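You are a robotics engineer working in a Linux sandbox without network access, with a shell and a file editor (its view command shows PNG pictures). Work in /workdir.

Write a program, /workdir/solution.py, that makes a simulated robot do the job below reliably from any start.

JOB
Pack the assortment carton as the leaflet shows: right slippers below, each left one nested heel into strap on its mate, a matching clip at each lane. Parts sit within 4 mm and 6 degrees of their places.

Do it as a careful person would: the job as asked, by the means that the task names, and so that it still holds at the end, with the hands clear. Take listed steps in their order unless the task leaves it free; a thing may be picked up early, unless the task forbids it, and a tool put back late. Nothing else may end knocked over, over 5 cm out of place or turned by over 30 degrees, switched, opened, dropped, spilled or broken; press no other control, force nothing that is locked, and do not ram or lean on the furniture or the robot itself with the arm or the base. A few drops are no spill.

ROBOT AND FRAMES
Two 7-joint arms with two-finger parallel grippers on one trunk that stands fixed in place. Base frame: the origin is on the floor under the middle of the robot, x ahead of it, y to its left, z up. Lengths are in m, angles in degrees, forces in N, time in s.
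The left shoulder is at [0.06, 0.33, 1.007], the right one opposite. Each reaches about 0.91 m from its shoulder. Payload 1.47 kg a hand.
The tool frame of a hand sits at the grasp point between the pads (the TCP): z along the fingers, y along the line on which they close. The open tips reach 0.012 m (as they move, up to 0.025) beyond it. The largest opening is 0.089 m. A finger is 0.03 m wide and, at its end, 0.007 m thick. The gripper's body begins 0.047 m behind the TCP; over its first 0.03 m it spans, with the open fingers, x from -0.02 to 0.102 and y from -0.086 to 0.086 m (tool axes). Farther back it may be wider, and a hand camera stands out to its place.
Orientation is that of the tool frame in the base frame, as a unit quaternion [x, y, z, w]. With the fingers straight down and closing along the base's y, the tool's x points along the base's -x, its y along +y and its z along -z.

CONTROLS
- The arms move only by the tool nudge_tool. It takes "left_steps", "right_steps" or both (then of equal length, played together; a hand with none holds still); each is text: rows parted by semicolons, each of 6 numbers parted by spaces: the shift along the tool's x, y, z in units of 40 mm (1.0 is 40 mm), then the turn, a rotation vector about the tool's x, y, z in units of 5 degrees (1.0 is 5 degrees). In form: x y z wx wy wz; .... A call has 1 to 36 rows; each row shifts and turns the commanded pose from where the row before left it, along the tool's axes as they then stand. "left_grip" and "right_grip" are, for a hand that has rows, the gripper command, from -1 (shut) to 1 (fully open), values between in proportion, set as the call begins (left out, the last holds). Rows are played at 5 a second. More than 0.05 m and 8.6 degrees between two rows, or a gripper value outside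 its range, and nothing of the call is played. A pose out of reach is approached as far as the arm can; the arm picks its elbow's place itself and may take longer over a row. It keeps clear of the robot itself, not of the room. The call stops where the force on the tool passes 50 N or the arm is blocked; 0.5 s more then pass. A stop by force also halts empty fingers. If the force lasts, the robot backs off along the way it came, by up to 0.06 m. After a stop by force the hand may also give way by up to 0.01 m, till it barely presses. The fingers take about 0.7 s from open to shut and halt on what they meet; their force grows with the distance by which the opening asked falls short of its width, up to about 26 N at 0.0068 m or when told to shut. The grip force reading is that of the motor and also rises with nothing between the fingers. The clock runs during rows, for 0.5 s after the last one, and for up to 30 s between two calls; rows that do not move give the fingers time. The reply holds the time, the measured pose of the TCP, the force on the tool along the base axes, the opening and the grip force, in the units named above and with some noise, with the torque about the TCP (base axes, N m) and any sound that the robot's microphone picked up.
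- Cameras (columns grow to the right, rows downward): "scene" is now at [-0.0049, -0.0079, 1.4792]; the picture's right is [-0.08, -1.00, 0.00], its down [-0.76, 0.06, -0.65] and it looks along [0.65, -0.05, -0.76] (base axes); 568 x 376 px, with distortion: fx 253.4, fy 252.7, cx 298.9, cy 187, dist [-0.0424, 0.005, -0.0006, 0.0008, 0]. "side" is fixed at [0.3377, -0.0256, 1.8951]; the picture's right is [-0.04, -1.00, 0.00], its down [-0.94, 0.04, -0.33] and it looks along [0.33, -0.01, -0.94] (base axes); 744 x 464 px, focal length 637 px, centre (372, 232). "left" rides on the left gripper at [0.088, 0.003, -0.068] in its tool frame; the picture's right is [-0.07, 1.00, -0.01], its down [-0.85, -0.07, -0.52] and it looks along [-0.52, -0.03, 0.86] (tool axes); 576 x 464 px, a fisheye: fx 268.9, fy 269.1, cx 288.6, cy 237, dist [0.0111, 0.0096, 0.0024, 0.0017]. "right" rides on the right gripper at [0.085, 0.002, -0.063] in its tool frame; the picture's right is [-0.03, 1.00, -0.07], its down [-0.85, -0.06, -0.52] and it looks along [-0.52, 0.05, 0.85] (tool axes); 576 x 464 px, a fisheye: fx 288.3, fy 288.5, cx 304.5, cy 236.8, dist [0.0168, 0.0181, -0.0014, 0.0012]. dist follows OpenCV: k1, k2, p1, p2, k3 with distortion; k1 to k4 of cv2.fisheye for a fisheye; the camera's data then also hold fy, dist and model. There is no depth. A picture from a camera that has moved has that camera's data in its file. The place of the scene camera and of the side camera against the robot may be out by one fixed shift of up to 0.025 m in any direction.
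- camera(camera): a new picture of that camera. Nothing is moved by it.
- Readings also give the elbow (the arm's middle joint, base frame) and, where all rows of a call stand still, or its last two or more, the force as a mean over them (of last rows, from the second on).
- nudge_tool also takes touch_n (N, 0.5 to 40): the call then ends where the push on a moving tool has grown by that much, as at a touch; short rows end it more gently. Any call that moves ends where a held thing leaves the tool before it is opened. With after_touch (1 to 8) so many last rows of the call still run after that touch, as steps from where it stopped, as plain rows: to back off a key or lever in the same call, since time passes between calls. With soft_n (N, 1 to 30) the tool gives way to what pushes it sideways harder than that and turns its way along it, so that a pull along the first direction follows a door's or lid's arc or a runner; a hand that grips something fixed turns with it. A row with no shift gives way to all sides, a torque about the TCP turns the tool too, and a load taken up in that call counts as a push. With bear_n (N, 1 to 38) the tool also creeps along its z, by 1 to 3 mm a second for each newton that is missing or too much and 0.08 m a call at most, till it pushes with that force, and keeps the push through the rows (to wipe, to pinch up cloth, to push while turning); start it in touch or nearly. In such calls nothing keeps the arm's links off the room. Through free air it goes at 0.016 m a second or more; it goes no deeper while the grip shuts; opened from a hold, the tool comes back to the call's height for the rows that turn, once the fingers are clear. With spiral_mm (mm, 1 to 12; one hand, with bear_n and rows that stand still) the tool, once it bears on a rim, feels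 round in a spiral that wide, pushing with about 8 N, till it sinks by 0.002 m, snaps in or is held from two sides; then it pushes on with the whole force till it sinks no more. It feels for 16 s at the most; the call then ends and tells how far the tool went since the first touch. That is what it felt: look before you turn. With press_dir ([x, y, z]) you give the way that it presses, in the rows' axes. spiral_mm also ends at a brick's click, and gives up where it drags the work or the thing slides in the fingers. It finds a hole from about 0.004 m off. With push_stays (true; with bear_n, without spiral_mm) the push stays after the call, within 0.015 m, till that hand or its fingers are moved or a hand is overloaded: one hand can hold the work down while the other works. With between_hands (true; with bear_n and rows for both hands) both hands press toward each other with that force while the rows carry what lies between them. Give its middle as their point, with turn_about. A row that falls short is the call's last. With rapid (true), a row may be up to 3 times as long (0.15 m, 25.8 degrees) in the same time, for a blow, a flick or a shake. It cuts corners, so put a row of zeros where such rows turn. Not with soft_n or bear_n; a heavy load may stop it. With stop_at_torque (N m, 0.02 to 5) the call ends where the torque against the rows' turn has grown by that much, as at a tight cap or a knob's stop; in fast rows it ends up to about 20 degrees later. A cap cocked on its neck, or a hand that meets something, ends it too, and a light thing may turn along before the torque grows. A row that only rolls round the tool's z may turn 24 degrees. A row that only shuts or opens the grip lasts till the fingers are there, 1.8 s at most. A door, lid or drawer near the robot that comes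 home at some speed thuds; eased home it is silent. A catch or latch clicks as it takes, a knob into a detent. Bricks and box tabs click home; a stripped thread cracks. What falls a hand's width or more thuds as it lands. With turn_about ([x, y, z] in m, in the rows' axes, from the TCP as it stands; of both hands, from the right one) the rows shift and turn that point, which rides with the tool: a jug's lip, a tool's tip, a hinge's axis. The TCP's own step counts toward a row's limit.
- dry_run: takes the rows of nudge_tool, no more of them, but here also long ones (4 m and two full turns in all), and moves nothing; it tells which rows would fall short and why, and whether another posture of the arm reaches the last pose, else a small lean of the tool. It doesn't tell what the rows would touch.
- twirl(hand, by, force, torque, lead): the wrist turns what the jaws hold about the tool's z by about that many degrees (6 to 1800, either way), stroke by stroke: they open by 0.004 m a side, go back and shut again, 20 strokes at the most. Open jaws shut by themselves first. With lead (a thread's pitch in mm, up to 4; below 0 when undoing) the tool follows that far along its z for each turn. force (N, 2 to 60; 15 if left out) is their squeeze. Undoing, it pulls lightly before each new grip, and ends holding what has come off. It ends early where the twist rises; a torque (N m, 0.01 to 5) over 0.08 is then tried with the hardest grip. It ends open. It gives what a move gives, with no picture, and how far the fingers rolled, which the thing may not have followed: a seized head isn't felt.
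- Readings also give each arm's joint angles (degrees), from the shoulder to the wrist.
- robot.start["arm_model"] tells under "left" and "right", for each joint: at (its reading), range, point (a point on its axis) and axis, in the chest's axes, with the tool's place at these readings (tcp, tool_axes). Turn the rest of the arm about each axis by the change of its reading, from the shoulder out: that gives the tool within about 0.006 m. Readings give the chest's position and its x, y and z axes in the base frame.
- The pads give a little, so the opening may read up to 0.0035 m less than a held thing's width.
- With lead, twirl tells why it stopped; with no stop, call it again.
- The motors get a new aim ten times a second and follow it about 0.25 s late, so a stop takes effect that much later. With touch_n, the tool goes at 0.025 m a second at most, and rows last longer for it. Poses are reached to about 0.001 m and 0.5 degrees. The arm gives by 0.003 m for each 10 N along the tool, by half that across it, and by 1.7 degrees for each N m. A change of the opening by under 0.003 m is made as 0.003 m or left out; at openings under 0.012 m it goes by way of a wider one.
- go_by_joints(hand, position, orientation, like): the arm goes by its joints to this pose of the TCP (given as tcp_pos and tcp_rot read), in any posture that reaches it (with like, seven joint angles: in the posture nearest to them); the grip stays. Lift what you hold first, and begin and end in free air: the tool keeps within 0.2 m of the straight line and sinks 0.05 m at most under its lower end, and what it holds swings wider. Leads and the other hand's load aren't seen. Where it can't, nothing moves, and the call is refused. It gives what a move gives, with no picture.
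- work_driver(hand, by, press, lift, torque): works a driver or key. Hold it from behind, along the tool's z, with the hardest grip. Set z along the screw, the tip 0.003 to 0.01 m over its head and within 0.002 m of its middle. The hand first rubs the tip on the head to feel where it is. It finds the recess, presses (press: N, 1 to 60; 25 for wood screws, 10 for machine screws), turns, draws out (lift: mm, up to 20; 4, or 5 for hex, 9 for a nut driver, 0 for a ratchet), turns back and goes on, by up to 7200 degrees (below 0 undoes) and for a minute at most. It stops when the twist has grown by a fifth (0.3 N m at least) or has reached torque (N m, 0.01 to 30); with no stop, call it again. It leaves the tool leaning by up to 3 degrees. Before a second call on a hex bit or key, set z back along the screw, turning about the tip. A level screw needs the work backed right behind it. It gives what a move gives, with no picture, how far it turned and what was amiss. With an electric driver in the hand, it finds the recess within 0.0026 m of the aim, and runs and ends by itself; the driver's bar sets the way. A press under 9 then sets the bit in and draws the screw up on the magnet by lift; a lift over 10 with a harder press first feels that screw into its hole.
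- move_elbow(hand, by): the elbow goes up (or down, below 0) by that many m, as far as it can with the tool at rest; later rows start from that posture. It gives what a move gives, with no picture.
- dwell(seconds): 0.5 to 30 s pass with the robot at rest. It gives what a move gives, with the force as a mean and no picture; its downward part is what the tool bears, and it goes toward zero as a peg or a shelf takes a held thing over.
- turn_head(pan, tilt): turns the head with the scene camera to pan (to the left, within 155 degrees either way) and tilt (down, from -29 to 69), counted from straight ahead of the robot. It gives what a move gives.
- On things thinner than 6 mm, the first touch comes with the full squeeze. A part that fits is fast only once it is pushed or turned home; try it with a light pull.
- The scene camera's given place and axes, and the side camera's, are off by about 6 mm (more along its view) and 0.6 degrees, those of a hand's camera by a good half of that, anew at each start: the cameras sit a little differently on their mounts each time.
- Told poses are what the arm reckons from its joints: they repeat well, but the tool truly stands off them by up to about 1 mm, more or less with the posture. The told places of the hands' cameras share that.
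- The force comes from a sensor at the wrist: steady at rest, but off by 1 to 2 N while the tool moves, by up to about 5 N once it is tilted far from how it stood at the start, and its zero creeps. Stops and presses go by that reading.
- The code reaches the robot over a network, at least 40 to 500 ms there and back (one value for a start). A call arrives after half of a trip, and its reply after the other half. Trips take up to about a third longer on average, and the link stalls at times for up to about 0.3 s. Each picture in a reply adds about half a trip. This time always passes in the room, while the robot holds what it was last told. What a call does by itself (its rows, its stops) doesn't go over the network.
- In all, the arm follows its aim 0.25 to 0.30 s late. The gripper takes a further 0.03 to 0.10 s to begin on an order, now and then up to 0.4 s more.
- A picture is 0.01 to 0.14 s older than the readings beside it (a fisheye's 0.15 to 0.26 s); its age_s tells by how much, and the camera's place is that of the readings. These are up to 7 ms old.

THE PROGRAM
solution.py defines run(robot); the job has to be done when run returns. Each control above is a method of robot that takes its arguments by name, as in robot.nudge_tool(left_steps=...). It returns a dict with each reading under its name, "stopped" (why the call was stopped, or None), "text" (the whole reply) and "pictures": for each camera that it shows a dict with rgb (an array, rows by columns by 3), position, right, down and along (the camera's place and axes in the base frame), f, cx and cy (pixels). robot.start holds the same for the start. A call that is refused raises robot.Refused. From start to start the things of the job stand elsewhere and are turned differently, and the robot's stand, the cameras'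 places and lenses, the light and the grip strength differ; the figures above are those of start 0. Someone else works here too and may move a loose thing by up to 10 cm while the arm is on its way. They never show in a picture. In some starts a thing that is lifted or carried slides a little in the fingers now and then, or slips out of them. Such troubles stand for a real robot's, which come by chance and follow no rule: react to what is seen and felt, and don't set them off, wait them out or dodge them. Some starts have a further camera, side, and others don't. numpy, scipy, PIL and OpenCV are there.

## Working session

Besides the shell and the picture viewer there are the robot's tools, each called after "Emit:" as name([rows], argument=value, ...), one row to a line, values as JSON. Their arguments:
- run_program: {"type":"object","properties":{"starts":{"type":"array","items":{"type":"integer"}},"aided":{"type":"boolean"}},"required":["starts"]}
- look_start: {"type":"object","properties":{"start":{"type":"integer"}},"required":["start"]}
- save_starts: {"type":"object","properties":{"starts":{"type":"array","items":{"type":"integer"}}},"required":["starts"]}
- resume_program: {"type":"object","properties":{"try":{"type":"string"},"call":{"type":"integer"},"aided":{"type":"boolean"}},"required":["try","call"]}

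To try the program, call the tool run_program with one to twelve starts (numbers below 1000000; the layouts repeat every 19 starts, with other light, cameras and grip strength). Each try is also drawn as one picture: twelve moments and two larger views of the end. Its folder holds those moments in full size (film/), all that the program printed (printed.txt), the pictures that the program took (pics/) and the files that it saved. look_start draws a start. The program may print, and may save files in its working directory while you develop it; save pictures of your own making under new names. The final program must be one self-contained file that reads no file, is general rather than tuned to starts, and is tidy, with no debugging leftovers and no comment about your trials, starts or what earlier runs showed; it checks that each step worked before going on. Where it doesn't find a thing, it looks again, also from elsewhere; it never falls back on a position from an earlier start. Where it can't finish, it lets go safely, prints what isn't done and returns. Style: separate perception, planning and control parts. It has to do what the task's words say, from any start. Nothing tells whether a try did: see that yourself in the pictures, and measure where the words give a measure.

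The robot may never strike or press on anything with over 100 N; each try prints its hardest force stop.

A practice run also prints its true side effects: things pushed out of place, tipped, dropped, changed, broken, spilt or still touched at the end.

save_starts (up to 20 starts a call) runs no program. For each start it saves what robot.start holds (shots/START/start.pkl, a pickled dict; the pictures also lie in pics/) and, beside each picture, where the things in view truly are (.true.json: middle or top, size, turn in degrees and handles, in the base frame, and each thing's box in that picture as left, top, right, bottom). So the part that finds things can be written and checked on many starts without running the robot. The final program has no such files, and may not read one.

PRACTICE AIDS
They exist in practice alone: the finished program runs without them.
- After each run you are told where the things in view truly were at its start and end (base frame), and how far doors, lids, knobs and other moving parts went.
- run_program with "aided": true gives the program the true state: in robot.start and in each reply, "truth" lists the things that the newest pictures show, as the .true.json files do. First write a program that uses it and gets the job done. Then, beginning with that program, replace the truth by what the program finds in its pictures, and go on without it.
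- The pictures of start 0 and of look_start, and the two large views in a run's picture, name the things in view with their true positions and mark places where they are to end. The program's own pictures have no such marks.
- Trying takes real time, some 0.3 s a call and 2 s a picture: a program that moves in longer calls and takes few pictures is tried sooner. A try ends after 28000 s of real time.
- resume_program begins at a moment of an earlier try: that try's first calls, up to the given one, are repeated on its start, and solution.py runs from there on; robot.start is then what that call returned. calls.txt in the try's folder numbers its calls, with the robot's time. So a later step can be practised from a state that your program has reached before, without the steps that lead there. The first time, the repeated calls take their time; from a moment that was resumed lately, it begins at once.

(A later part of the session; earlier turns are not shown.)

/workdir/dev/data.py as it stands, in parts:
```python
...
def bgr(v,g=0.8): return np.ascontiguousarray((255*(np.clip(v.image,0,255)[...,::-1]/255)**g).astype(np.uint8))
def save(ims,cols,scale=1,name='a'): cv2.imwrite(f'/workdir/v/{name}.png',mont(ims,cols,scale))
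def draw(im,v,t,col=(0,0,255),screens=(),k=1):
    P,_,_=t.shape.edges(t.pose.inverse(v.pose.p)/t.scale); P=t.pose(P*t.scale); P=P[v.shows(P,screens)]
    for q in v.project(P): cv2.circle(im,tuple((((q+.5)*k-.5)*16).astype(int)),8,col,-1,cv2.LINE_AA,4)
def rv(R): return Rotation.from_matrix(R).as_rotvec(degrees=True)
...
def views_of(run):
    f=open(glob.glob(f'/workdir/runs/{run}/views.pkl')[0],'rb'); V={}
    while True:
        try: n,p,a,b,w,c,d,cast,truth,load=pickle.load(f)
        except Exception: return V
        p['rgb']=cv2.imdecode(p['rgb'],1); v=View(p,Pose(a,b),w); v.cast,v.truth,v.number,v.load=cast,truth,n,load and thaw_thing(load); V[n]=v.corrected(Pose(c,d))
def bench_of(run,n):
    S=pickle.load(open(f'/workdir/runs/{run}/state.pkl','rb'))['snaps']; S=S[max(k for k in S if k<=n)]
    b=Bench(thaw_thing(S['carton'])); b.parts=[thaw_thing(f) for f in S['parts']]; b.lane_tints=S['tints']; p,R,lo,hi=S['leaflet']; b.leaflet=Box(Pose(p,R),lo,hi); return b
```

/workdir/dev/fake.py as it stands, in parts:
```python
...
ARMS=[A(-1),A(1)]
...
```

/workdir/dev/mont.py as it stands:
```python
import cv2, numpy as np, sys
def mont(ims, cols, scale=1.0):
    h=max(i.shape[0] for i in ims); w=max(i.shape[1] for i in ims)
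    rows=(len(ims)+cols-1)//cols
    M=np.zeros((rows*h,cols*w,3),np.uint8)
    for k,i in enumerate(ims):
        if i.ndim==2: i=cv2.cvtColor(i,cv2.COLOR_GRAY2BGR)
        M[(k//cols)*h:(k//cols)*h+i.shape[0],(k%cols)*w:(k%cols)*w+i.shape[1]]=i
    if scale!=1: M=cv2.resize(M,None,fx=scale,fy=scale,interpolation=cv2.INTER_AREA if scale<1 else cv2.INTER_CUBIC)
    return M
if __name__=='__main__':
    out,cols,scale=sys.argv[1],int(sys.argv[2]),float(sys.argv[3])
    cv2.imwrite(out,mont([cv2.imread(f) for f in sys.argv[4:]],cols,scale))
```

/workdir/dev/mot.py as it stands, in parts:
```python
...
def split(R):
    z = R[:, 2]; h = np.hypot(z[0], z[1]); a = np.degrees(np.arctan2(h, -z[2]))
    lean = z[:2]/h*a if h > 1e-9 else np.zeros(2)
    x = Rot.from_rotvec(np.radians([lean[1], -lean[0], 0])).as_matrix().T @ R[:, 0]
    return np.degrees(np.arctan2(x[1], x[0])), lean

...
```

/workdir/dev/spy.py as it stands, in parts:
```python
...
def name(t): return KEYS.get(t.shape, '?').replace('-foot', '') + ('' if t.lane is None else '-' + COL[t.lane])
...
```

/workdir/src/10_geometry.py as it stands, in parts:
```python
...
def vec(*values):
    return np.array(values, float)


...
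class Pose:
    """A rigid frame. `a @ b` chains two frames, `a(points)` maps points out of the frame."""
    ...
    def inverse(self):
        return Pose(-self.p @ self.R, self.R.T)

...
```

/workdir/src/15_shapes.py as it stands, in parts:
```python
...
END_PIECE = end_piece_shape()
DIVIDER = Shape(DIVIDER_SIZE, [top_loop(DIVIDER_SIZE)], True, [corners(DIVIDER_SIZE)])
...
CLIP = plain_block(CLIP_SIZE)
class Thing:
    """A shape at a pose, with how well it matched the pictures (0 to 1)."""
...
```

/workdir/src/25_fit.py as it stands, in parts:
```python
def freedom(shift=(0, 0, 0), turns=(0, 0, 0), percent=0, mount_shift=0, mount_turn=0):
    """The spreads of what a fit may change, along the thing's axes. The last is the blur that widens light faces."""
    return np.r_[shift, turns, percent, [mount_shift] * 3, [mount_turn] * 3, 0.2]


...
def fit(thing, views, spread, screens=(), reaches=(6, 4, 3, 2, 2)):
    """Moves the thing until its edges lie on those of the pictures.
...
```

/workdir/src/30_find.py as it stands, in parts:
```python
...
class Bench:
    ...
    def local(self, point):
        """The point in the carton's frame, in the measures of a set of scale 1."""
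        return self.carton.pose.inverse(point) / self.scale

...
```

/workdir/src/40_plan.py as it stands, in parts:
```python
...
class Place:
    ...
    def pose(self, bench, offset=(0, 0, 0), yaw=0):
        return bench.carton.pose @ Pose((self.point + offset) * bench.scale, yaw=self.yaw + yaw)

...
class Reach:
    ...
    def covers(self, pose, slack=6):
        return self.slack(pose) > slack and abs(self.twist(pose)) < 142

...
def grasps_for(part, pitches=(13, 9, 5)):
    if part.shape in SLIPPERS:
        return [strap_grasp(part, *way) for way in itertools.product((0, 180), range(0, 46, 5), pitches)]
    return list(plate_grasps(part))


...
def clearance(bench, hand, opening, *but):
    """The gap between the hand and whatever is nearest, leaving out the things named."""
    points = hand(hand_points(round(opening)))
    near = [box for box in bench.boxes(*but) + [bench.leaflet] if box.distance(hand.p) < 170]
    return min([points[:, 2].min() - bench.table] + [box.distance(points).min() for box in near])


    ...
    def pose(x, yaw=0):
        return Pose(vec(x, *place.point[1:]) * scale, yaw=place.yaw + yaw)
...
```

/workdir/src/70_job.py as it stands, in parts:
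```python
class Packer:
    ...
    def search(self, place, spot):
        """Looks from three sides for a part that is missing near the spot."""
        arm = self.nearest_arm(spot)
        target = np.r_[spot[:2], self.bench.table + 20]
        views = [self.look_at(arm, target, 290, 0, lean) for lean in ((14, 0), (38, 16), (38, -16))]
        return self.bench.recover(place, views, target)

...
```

```bash
cd /workdir
./ats 022 'L\d' | cut -c1-420; ./ats 022 'R\d' | cut -c1-330;  ./ats 022 '.EP|C' | cut -c1-300
```

```text
100 L1ne(-1.7,0.6,1.4); L2ne(-1.1,1.1,-0.3); L3ne(0.4,3.0,-1.8)sh!; L4ne(-1.6,1.4,0.4)
101 L1ne(-0.5,2.6,-0.9)sh!; L2ne(-2.3,3.9,-0.7)sh!; L4pu(-26,66,40,-89)ne(-1.9,1.7,-1.7)sh!
102 L1ne(0.1,2.0,2.9)sh(-0.4,0.8,-0.8); L2ne(0.7,0.9,-0.9); L3ne(-0.4,2.9,-1.9)sh(0.5,-0.2,-0.1); L4ne!ne(0.3,0.2,-3.0)
103 
104 
105 L1ne(-3.5,1.4,-0.1)sh(0.8,0.5,0.3); L2ne!ne(-1.7,0.3,-1.6); L3ne(-1.5,1.4,-2.0); L4pu!pu(42,68,40,-90)ne(-1.1,3.2,-1.6)sh(0.2,1.2,-0.2)
106 L1ne(0.9,1.2,-2.3); L2ne(-1.6,2.2,-0.7)sh(0.4,0.3,0.2); L3ne(-2.9,2.7,0.6)sh(-0.5,0.7,-0.0); L4ne(0.9,-0.5,-0.7)
107 L2pu!pu!
108 L2ne(-1.3,0.9,-1.7); L3pu!pu!; L4pu!pu!
109 L1ne(-3.0,1.1,0.3)sh(0.7,0.2,0.1); L2ne(-1.7,2.1,-0.8)sh(0.4,1.3,-0.7); L3ne(1.1,1.5,-2.0); L4ne(-1.4,2.1,-1.6)sh(1.3,0.1,-0.6)
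110 L1ne!ne(-0.5,0.3,-1.3); L2ne(-1.9,0.6,0.8); L3ne(-0.1,0.6,-2.1); L4pu(39,67,40,-88)ne(-0.8,-0.6,-2.1)
111 L1ne(-1.7,2.6,-0.9)sh(-0.5,0.1,-1.8); L2ne!ne(0.8,0.4,-1.4); L4ne(-1.7,0.1,0.1)
100 R1pu!pu(-53,1.7,0.7)(1.4,-0.1,1.7); R2pu(-62,2.8,1.3)sh(-61,0.5,1.2)(0.6,-0.7,0.6); R3pu(-93,-7.0,57,89)pu(-51,3.3,-0.2)sh(-51,0.8,-0.2)(0.5,-0.6,0.3); R4pu(-62,1.6,-1.5)(-1.0,0.1,0.2)
101 R1pu(-62,4.2,0.3)sh(-62,1.1,0.4)(-0.7,0.4,0.3); R2pu(-94,-78,57,89)pu(-51,1.7,-2.3)(-0.6,-1.0,0.1); R3shpu!!!!; R4pu(-49,-0.1,-2.1)(0.2,-0.9,-0.4)
102 R1pu(-92,-68,57,-92)pu(-63,0.7,1.6)(0.2,-0.8,0.3); R2pu(-53,3.9,1.5)sh(-53,1.1,0.1)(0.7,-1.1,0.1); R3pu(-92,5.5,57,-91)pu(-62,2.2,0.1)(-0.0,-1.2,0.3); R4pu(-50,2.8,-2.7)sh(-50,-0.5,0.2)(0.8,-0.9,0.5)
103 
104 
105 R1pu(-64,4.4,0.4)sh(-64,0.9,0.8)(-2.0,-0.6,1.5); R2pu!shpu(-94,-79,57,88)pu(-61,5.3,-1.4)sh(-60,1.2,1.7)(-1.0,0.2,1.4); R3pu!pu(-92,78,57,-92)pu(-54,1.9,5.5)sh(-54,2.1,0.7)(-0.5,-0.7,1.0); R4pu(-51,1.3,-0.2)(1.1,-0.6,0.5)
106 R1pu(-52,1.8,-0.3)(1.9,1.7,2.9)sh(0.2,0.3,0.2); R2pu(-93,-68,57,-91)pu(-61,1.3,1.4)(-0.2,-0.0,2.7); R3shpu!pu(-94,-6.6,57,90)pu(-52,2.1,-1.0)(0.9,-0.9,0.6); R4pu(-52,2.0,-2.6)(0.6,-1.8,-0.3)
107 R1pu!pu!; R2pu(-94,-80,57,87)pu(-60,1.4,-0.4)(4.3,1.6,1.6)sh(4.5,-0.2,2.2)sh(4.1,0.1,3.1)sh(4.4,1.1,2.7)sh(4.2,0.7,3.1)sh(4.4,1.2,2.4)sh(1.9,4.2,3.0); R3pu!pu!; R4pu!
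108 R1pu!pu!; R2pu!pu(-62,0.2,-0.1)(-0.3,-0.7,0.4); R3pu(-93,5.4,57,-91)pu(-53,1.4,-0.4)(-2.1,-0.6,0.1); R4shpu(-95,68,57,87)pu(-53,2.1,-2.6)(-1.0,-1.3,-0.3)
109 R1pu(-62,3.9,-0.5)sh(-62,1.6,0.4)(-0.6,-0.9,-0.2); R2pu(-95,-79,57,89)pu(-63,2.2,-0.7)(-1.8,-0.8,-0.3); R3pu(-94,78,57,-88)pu(-62,1.1,1.6)(0.2,-1.2,-0.1); R4pu(-92,78,57,-92)pu(-51,-0.2,-0.2)(0.4,-1.4,0.1)
110 R1pu(-63,2.5,2.1)sh(-64,1.9,0.8)(-0.2,-0.2,0.6); R2pu(-71,1.1,0.7)(0.1,-0.8,0.3); R3pu(-62,1.3,-1.9)(-0.1,-0.8,-0.1); R4pu(-95,69,57,88)pu(-51,2.6,-2.1)sh(-51,0.7,-0.1)(-0.5,-0.9,0.3)
111 R1pu(-70,1.1,-1.1)(0.1,-0.5,0.3); R2pu!pu(-94,-5.7,57,87)pu(-62,2.8,-0.9)sh(-61,1.5,0.3)(0.4,-1.7,-0.1); R3pu!; R4pu(-52,0.7,-3.0)(0.4,-2.1,-1.0)
100 FEPpu(-138,-0.1,0.0)(0.2,0.9,-0.0); NEPpu(74,0.5,0.3)(-0.1,0.8,0.0); C1pu(0.1,-0.1,0.7); C2pu(0.2,0.2,-0.0); C3pu(-0.0,-0.1,0.0); C4pu(0.2,-0.6,-0.1)
101 FEPpu(-95,0.8,0.0)(0.1,-0.3,-0.0); NEPpu(75,-0.0,0.7)(-0.0,-0.8,0.0); C1pu(0.2,0.1,-0.2); C2pu(0.3,0.1,0.0); C3pu(0.4,1.8,-0.2); C4pu(0.4,1.1,0.1)
102 FEPpu(-94,0.9,0.6)(0.1,0.2,0.0); NEPpu(75,-0.7,0.1)(-0.1,-0.2,-0.0); C1pu!!; C2pu(0.2,0.9,-0.5); C3pu(3.0,-0.3,0.2)sh(0.4,0.0,-0.6); C4pu(0.3,-0.0,-0.8)
103 FEPpu!pu!pu!pu!; NEPpu!pu!pu!pu!; C1pu(-0.2,-0.8,-0.8); C2pu(0.3,1.0,-0.3); C3pu(0.4,-1.9,-0.2); C4pu(0.3,-1.2,-0.8)
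104 FEPpu(-111,0.7,-0.8)(0.5,-0.7,-0.0); NEPpu(75,-0.5,0.1)(0.3,-0.2,0.0); C1pu(0.2,-0.1,-0.4); C2pu(0.2,0.4,0.2); C3pu(0.2,-0.6,-0.3); C4pu(-0.1,-0.6,-0.4)
105 FEPpu(-109,-0.3,-0.2)(0.0,0.7,0.0); NEPpu(74,0.8,0.5)(-0.5,-0.2,-0.0); C1pu(-0.2,1.2,-0.0); C2pu(0.3,-0.0,-0.4); C3pu(0.2,1.8,0.0); C4pu!!!!
106 FEPpu(-94,0.8,-0.3)(0.1,-0.2,0.0); NEPpu(74,-0.1,-0.2)(-0.0,0.3,0.0); C1pu(0.4,0.2,-0.1); C2pu(-0.1,-0.1,-0.1); C3pu(0.4,-1.1,-0.3); C4pu(0.2,0.4,-0.3)
107 FEPpu(-168,0.8,-0.4)(0.1,-0.0,2.3,-0.0)(0.1,0.3,2.2,-0.0); NEPpu(74,0.4,0.6)(-0.3,-0.4,-0.1)
108 FEPpu(-94,0.7,0.1)(0.1,-0.2,-0.0); NEPpu(74,0.5,0.2)(-0.1,0.3,-0.0)
109 FEPpu(-124,0.8,-0.8)(0.1,-0.8,-0.0); NEPpu(74,-0.1,-0.3)(-0.4,1.0,-0.0); C1pu(0.1,0.3,-0.2); C2pu(0.1,1.2,-0.7); C3pu(0.4,-0.7,-0.2); C4pu(0.1,-1.0,-1.1)
110 FEPpu(-109,-0.7,-0.1)(0.1,0.2,-0.0); NEPpu(74,0.1,0.4)(-0.1,-0.5,0.0); C1pu(0.3,0.9,-0.2); C2pu(0.2,0.3,0.2); C3pu(0.4,-0.3,-0.2); C4pu!pu!pu!pu(0.3,0.3,0.1)
111 FEPpu(-96,0.1,2.3)(0.2,0.8,0.0); NEPpu(76,-0.8,0.1)(-0.1,-0.9,0.0); C1pu(0.4,-0.0,-0.2); C2pu(-0.0,1.2,-0.1); C3pu(0.2,-0.5,-0.8); C4pu!pu!
```

```bash
cd /workdir && cat > stats <<'E'
#!/usr/bin/env python
import glob,re,sys,collections,numpy as np
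np.set_printoptions(precision=1,suppress=True,linewidth=200)
R=collections.defaultdict(list); num=lambda s:[float(v) for v in re.findall(r'-?[\d.]+',s)]
for d in sorted(glob.glob('/workdir/runs/%s*'%sys.argv[1])):
    fin=False
    for l in open(d+'/log.txt'):
        w=l.split()
        if 'VERDICT' in l: fin=True; continue
        if fin and '[' in l:
            x=num(l[l.index('['):])
            if x[3]<8: R['final '+w[0].split('-')[0]].append(x)
        m=re.search(r'assumed T(.*) seen T(.*) own',l)
        if m and len(num(m[1]+' '+m[2]))==10: R['load '+w[2].split('-')[0]].append(num(m[1])+num(m[2])[:4])
        m=re.search(r'track (\w+).* T(\[.*)',l)
        if m: R['track '+m[1]].append(num(m[2])[:4])
for k in sorted(R):
    if re.search(sys.argv[2] if sys.argv[2:] else '',k):
        A=np.array(R[k]); M=np.median(A,0); print(k,len(A),M,'+-',np.percentile(abs(A-M),90,axis=0))
E
chmod +x stats; ./stats 022 | sed 's/  */ /g'; grep -h found runs/022*/log.txt | sed 's/  */ /g' | cut -d' ' -f3- | paste - - ; ./seg 107 350 400 130 | grep -v -E "grip|EXTRA" | head -24
```

```text
final clip 29 [ 0. -0.1 0.1 1.2 0.2] +- [0.9 1.8 1.2 0.9 0.3]
final divider 26 [ 0.9 -0.2 -0.1 1.4 0.2] +- [1.7 1.1 0.8 0.8 0.4]
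final left 26 [0.2 0.1 0. 1.4 1.1] +- [2. 1.2 0.8 0.9 1.2]
final piece 20 [0.7 0.1 0.1 1.2 0.2] +- [1. 1.2 1.1 0.8 0.3]
final right 31 [ 2. -1.1 -0.1 2.6 0.9] +- [2.9 1.3 1.2 2. 1. ]
load clip 29 [ 0. -0.1 0.2 0.1 0. -0.4 -0.1 0.6 0.1] +- [0.9 0.7 1. 0.5 1. 1.4 0.6 0.8 0.5]
load divider 35 [-0.2 0.3 0.3 -0.1 0. -0.4 0.5 0.3 0. ] +- [3.2 1.1 6.6 0.5 1.6 3.1 0.9 6.6 0.5]
load left 38 [-0.1 -1. 1.6 -0.8 4. 0. -0.7 1.4 -0.4] +- [2. 1.1 1.3 0.9 2. 1.5 1.6 1.5 3.1]
load piece 22 [ 0.1 -0.1 0.2 0.1 0. 0.3 -0.2 0.9 0. ] +- [1.5 0.9 2.2 0.4 1. 1.2 0.9 0.9 0.5]
load right 53 [ 0.3 -0.8 1. 0.5 3. -0.3 -0.3 0.9 -1.1] +- [1.9 1.6 1.6 0.7 3. 1.5 1.4 1.5 2. ]
track clip 61 [-0.1 0. 0.1 0.2] +- [0.8 0.9 0.8 0.9]
track divider 95 [-0.1 0.6 0.5 0. ] +- [11.9 2.2 16.9 0.5]
track left 103 [-0.1 -1.4 0.1 -0.1] +- [1. 0.9 1. 0.6]
track piece 75 [0. 0. 0. 0.] +- [1. 0.9 1.2 0.4]
track right 233 [ 0.1 -1. 0. 0.2] +- [1.1 1.2 1. 0.7]
[685.7 6.1 733.6] 3.05 1.0004 0.86	[683.6 6.3 734.4] 3.01 1.0018 0.86
[675.8 -129.1 733.4] -9.33 1.0090 0.91	[675.5 -128.8 733.8] -9.11 1.0057 0.84
[683. -55.1 733.7] -3.30 1.0278 0.92	[682. -55.4 735.5] -3.51 1.0209 0.82
[685.6 -90.9 731.4] -4.69 1.0304 0.86	[684.6 -92.2 732. ] -4.89 1.0269 0.90
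[680.6 -44.7 737.5] -1.20 0.9856 0.81	[680.8 -44. 738.6] -1.17 0.9805 0.89
[700.9 -73.6 733. ] -3.54 0.9927 0.83	[700.9 -72.2 734. ] -3.57 0.9937 0.91
[685.7 -71.6 732.1] -3.83 0.9720 0.79	[685.7 -71.7 731.8] -3.81 0.9768 0.77
[701.4 39.1 743.1] 3.31 0.9882 0.78	[698.4 40.8 743.5] 3.96 0.9849 0.87
[675.8 -141.8 733.3] -8.66 1.0411 0.82	[675.6 -142.1 733.6] -8.46 1.0438 0.88
[688.9 -28.2 745.6] -2.28 1.0136 0.87	[689.2 -29.9 745.5] -2.13 1.0140 0.89
[696.9 -75.9 743.8] -3.95 1.0538 0.91	[696.7 -75.5 743.7] -3.80 1.0482 0.85
[689.7 -89.5 743.9] -5.91 1.0311 0.84	[690.4 -89.6 743.2] -6.14 1.0342 0.80
353|661 R F 43.8/4.9 5.1 5.0 43.8/4.7 [-0.2, -0.5, 0.8] 1
362|676 STOP r6 LEFT w48.9 [0.1 0.2 0.7] [21 37 -25 102 7 43 -7]
368|688 R G 47.4/3.4 3.0 2.6 47.4/2.8 [-0.0, -0.4, -0.5] 2
381|714 R L 43.5/6.8 6.2 6.3 43.5/6.0 [0.7, -0.1, 0.7] 2
394|740 R H 64.8/6.8 6.7 6.6 64.8/6.4 [-0.2, 0.2, 1.2] 2
396|742 felt [-0.2 -0.1 -1.4] [0 0.2 0.1] 1 False
```

```bash
cd /workdir && ./seg 022_start103 55 68 130 | grep -v "^[a-z]"; sed -n '58,62p' runs/022_start103/calls.txt | cut -c1-200; ./seg 022_start110 509 522 130;  ./seg 022_start111 690 714 130| grep -v "^[a-z]"; ./seg 022_start102 504 511; cd dev; cat > /tmp/k.py <<'E'
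import sys; sys.path.insert(0,'/workdir/dev')
from fake import *
b=bench_of('022_start104',120)
for part in [p for p in b.parts if p.shape is DIVIDER]:
    print(part.pose.p,part.pose.yaw,part.match,max((round(clearance(b,part.pose@g.local,g.entry,part),1),g.lean) for g in grasps_for(part) if ARMS[1].reach.covers(part.pose@g.local)))
print([(name(p),b.local(p.pose.p)) for p in b.parts if p.shape is END_PIECE])
ims=[]
for run,n in (('022_start103',58),('022_start110',512),('022_start105',660),('022_start102',552),('022_start111',297),('022_start111',680)):
    V=views_of(run); v=V[max(k for k in V if k<=n)]; im=bgr(v); b=bench_of(run,n)
    for p in b.parts:
        if p.shape in (CLIP,END_PIECE): draw(im,v,p)
    ims.append(im)
save(ims,3,0.85)
E
python /tmp/k.py
```

```text
55|132 survey 1
55|132 == far end piece
55|132 carry right put_end_piece lean 0 gcost 0 cost 88 [36 0 4] -65
58|152 track piece 0.90 [-0.5 0.1 -0 ] t0 T[0.1 0.2 -0.2] y0.1 t0
61|160 felt [0.4 0.9 -5.3] [0 0.3 0.3] 1 True
61|160 TROUBLE the fingers met something on their way down
62|162 == far end piece
62|162 carry right put_end_piece lean 0 gcost 0 cost 91 [21 0 4] -65
64|165 track piece 0.90 [0.1 0.1 -0 ] t0 T[-0 0 -0.2] y0.1 t0
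67|173 felt [1 0.3 -4.7] [0.2 0.1 -0.1] 1 True
67|173 TROUBLE the fingers met something on their way down
68|176 == far end piece
68|176 carry right put_end_piece lean 5 gcost 5 cost 93 [36 0 4] -65
58 152.2 s camera
59 154.4 s nudge_tool
60 158.9 s nudge_tool
61 160.4 s nudge_tool
62 162.5 s nudge_tool
510|1201 track clip-blue 0.86 [0.3 0.4 -0 ] t0 T[-0 -0.2 -0.3] y0.2 t0
510|1201 at [0.4 -0.3 -0 ] -0.2
510|1201 == clip 4
510|1201 carry right put_clip lean 40 gcost 40 cost 104 [-145 -116 55] -90
512|1205 track clip-white 0.85 [0.6 0.5 0 ] t0 -
515|1213 felt [7.1 -0.6 -9.3] [-0.2 -0.4 0.1] 1 True
515|1213 TROUBLE the fingers met something on their way down
516|1215 == clip 4
516|1215 carry right put_clip lean 40 gcost 40 cost 110 [-145 -116 55] -90
518|1217 track clip-white 0.91 [-0 -0.3 -0 ] t0 -
521|1225 felt [7.6 0.1 -9.9] [0.2 -0.2 -0.1] 1 True
521|1225 TROUBLE the fingers met something on their way down
522|1227 == clip 4
522|1227 carry right put_clip lean 45 gcost 45 cost 117 [-145 -116 55] 90
696|1617 survey -1
705|1640 survey 1
705|1640 == clip 4
705|1640 carry right put_clip lean 0 gcost 0 cost 72 [-143 -114 54] 90
708|1658 track clip-white 0.50 [-0.6 -0.6 -0 ] t0 -
711|1663 felt [0.4 0.2 -52.4] [0.2 0.2 -0.1] 1 True
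711|1663 TROUBLE the fingers met something on their way down
714|1668 VERDICT FAIL 103.09 real 1555s
504|1112 load left-white w37.2/25 m0.72 [0 -0.5 0.2] [-6 0 -0.5] assumed T[-0 -1.6 2.5] y-1.4 t7 seen T[-0 -1.3 2.1] y-0.9 t7 own t6
506|1117 felt [0.1 2.1 -2.1] [-0.1 0.2 -0.3] 0 False
507|1118 TEXT left hand out of reach, approached as far as the arm can: row 3 (row 3: the arm is stretched; short by 0.004 m and 0.0 degrees) [42 76 1
508|1119 TEXT left hand out of reach, approached as far as the arm can: row 3 (row 3: the arm is stretched; short by 0.004 m and 0.0 degrees) [41 75 1
509|1120 TEXT left hand out of reach, approached as far as the arm can: row 2 (row 2: the arm is stretched; short by 0.004 m and 0.0 degrees) [41 75 1
509|1120 felt [1.9 -3.8 0.4] [0 0.2 -0 ] 2 True
510|1122 TROUBLE the slipper met something on its way inTraceback (most recent call last):
  File "/tmp/k.py", line 5, in <module>
    print(part.pose.p,part.pose.yaw,part.match,max((round(clearance(b,part.pose@g.local,g.entry,part),1),g.lean) for g in grasps_for(part) if ARMS[1].reach.covers(part.pose@g.local)))
                                               ~~~^^^^^^^^^^^^^^^^^^^^^^^^^^^^^^^^^^^^^^^^^^^^^^^^^^^^^^^^^^^^^^^^^^^^^^^^^^^^^^^^^^^^^^^^^^^^^^^^^^^^^^^^^^^^^^^^^^^^^^^^^^^^^^^^^^^^
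ValueError: max() iterable argument is empty
```

View /workdir/v/a.png

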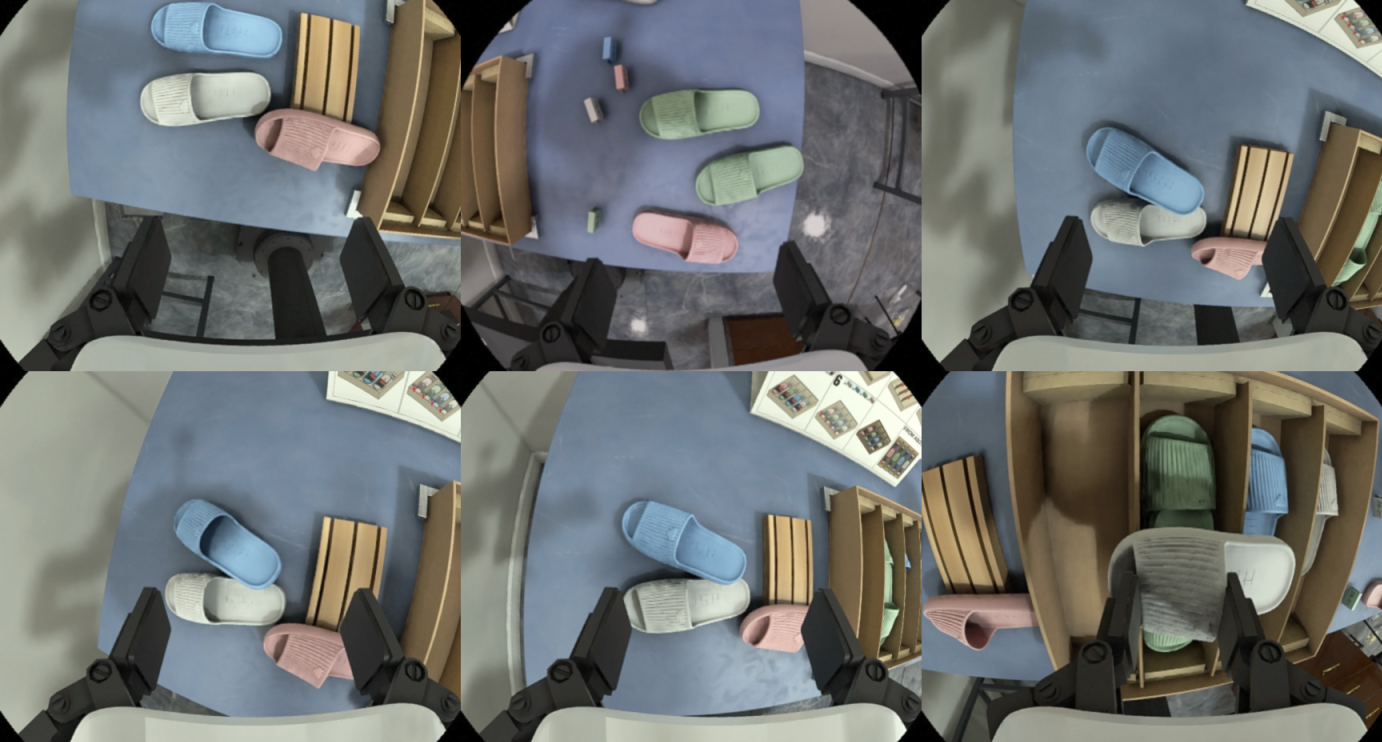

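```bash
cd /workdir/dev; sed -i 's/if ARMS\[1\].reach.covers(part.pose@g.local)))/if ARMS[1].reach.covers(part.pose@g.local) or g.lean==50))/' /tmp/k.py; python /tmp/k.py; ../seg 022_start104 40 56 | grep -E "divider|piece"; ../seg 022_start104 108 121 | tail -8
```

```text
[818.3 -53.7 737.9] 88.8346546101729 0.8363454948950735 (np.float64(-6.6), 50)
[757.4 196.2 742.9] 3.549951556609529 0.7676406531401935 (np.float64(4.2), 25)
[759.  170.1 742.9] 3.5664906458713475 0.6666999991887849 (np.float64(4.2), 25)
[('piece', array([129.6,  -0.7,   2.6])), ('piece', array([-128.8,   -0.2,    4. ]))]
divider 0.84 [823 -54 738] T[197.3 64.7 5 ] y-84.8 t0
piece 0.73 [634 -297 738] T[-0.1 0.7 0.4] y0.2 t0
piece 0.69 [644 -237 738] T[-1.7 -0 0.4] y-0.0 t0
divider 0.77 [757 196 743] T[0.7 0.8 0 ] y0.5 t0
divider 0.67 [759 170 743] T[1.1 0.9 0.1] y0.4 t0
55|135 == far end piece
55|135 carry right put_end_piece lean 0 gcost 0 cost 68 [20 0 4] -65
120|319 == left divider
120|319 TROUBLE no hand can take the part
120|319 == left divider
120|319 TROUBLE no hand can take the part
120|319 == left divider
120|319 TROUBLE no hand can take the part
120|319 == clip 1
120|319 carry right put_clip lean 0 gcost 0 cost 0 [-136 108 52] -90
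```

View /workdir/v/a.png

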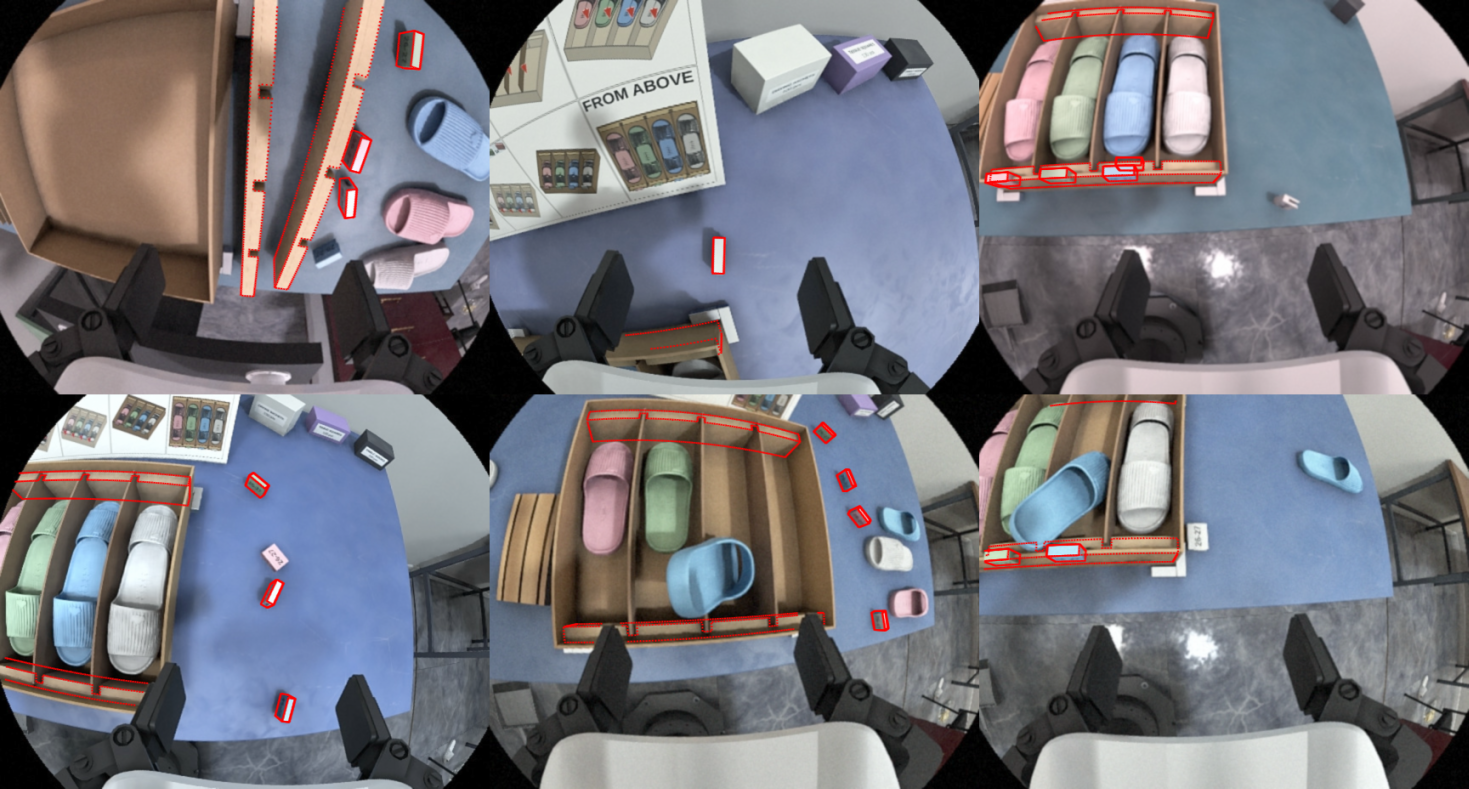

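```bash
cd /workdir/dev; cat > /tmp/k.py <<'E'
import sys,re; sys.path.insert(0,'/workdir/dev')
from data import *
def squashed(shape,k,c,ax):
    s=copy.copy(shape); f=lambda p:p+(k-1)*((p-c)@ax)[:,None]*ax
    s.solids=[f(p) for p in shape.solids]; s.creases=[(f(p),d,n) for p,d,n in shape.creases]; return s
R=collections.defaultdict(list)
for run in ('023_start108','023_start107','023_start111'):
    V=views_of(run); cnt=collections.Counter()
    for l in open('/workdir/runs/%s/log.txt'%run):
        w=l.split()
        if w[1]!='R' or w[2] not in 'CDLHKW' or int(w[-1])>3: continue
        cnt[w[2]]+=1
        if cnt[w[2]]>2: continue
        v=V[int(w[0].split('|')[0])]
        t=min([t for t in v.truth if 'slipper' in t['name']],key=lambda t:np.linalg.norm(vec(*t['centre'])*1e3-v.hand.p)); sc=max(t['size'])/0.154
        h=Thing(RIGHT_SLIPPER if 'right' in t['name'] else LEFT_SLIPPER,Pose(vec(*t['centre'])*1e3,yaw=t['yaw'])@Pose((0,1.2,-23*sc)),sc)
        c=h.pose.inverse(v.hand((0,0,8)))/sc
        for mode in ('own','tool'):
            ax=(h.pose.R.T@v.hand.R[:,1]) if mode=='tool' else X if w[2]=='W' else Y
            res=[]
            for k in np.arange(0.78,0.96,0.01):
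                g=copy.copy(h); g.shape=squashed(h.shape,k,c,ax); f,_=fit(g,[v],freedom((3,3,2),(3,1,2)),reaches=(12,8,6,4,3,2)); res.append((f.match,k,f))
            m,k,f=max(res,key=lambda r:r[0]); R[w[2],mode,run[-3:]].append([m,v.opening/sc/k,*rv(h.pose.R.T@f.pose.R),t['tilt']])
for a,b in sorted({k[:2] for k in R}): print(a,b,*[np.mean(R[k],0).round(2) for k in R if k[:2]==(a,b)])
E
python /tmp/k.py | sed 's/  */ /g'
```

```text
C own [ 0.8 51.4 -0.7 -0.1 0.7 2. ] [ 0.8 52.8 -1.6 -0.1 0.1 2. ] [ 0.4 49.8 -0.6 0. 1.1 1.5]
C tool [ 0.8 51.4 -1.7 -0. -0.5 2. ] [ 0.8 52.2 -2.3 -0.7 1.2 2. ] [ 0.4 51.2 -1.8 -0.2 2.1 1.5]
D own [ 0.7 52.7 -1. -0.5 2. 3. ] [ 0.7 53.7 -2.1 0.2 -0.9 3. ] [ 0.6 54.5 2. 0. 0.3 2.5]
D tool [ 0.8 52.7 -2.8 -0.6 0.3 3. ] [ 0.8 52.7 -2.9 -0.7 1.2 3. ] [ 0.5 55.1 -3.4 -0.4 0.7 2.5]
H own [ 0.7 76.2 -1.6 -0.1 0.1 2. ] [ 0.8 80.5 -1.3 1.1 -1.1 1.5] [ 0.5 80.6 0. -0.1 0.5 2. ]
H tool [ 0.7 76.7 -3.4 0. -0.6 2. ] [ 0.8 78.6 -2.1 -0.1 0.8 1.5] [ 0.6 76.8 -1.6 0.5 -1.9 2. ]
K own [ 0.8 78.6 -2.1 -0. -0.9 1.5] [ 0.8 78.4 -1.9 -0.1 0.3 2. ] [ 0.7 77.8 1. 0.1 -1.9 1. ]
K tool [ 0.7 73.4 0.2 0.2 -2. 1.5] [ 0.8 76.1 -1.5 -0.1 1.5 2. ] [ 0.6 78.3 -1.2 0.1 -2.1 1. ]
L own [ 0.8 51.5 -1.8 -0.2 0.8 2. ] [ 0.7 47.8 -2.1 -0. -0.3 1. ] [ 0.7 50.1 3.5 0.1 -1.1 2.5]
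L tool [ 0.8 50.6 -1.6 -0.2 0.1 2. ] [ 0.7 47.5 -2.4 0.1 0.1 1. ] [ 0.7 49.8 2. 0.2 -1.4 2.5]
W own [ 0.8 62.6 -1.2 -0.3 0.1 0. ] [ 0.8 61.9 -0.2 0.3 -0.3 0. ] [ 0.8 64.5 -2.2 -0.1 0.3 0. ]
W tool [ 0.8 62.6 -1.2 -0.3 0. 0. ] [ 0.8 61.9 -0.2 0.3 -0.2 0. ] [ 0.7 64.2 -2. 0.1 0.2 0. ]
```

```bash
cd /workdir && ls && wc -l src/*.py
```

```text
__pycache__
ats
build
dev
ed.py
gr
lg
pics
resume
runs
seg
shots
sm
solution.py
src
start0
stats
v
  137 src/10_geometry.py
  170 src/15_shapes.py
   58 src/20_view.py
  167 src/25_fit.py
  241 src/30_find.py
  268 src/40_plan.py
  132 src/60_arm.py
  432 src/70_job.py
 1605 total
```

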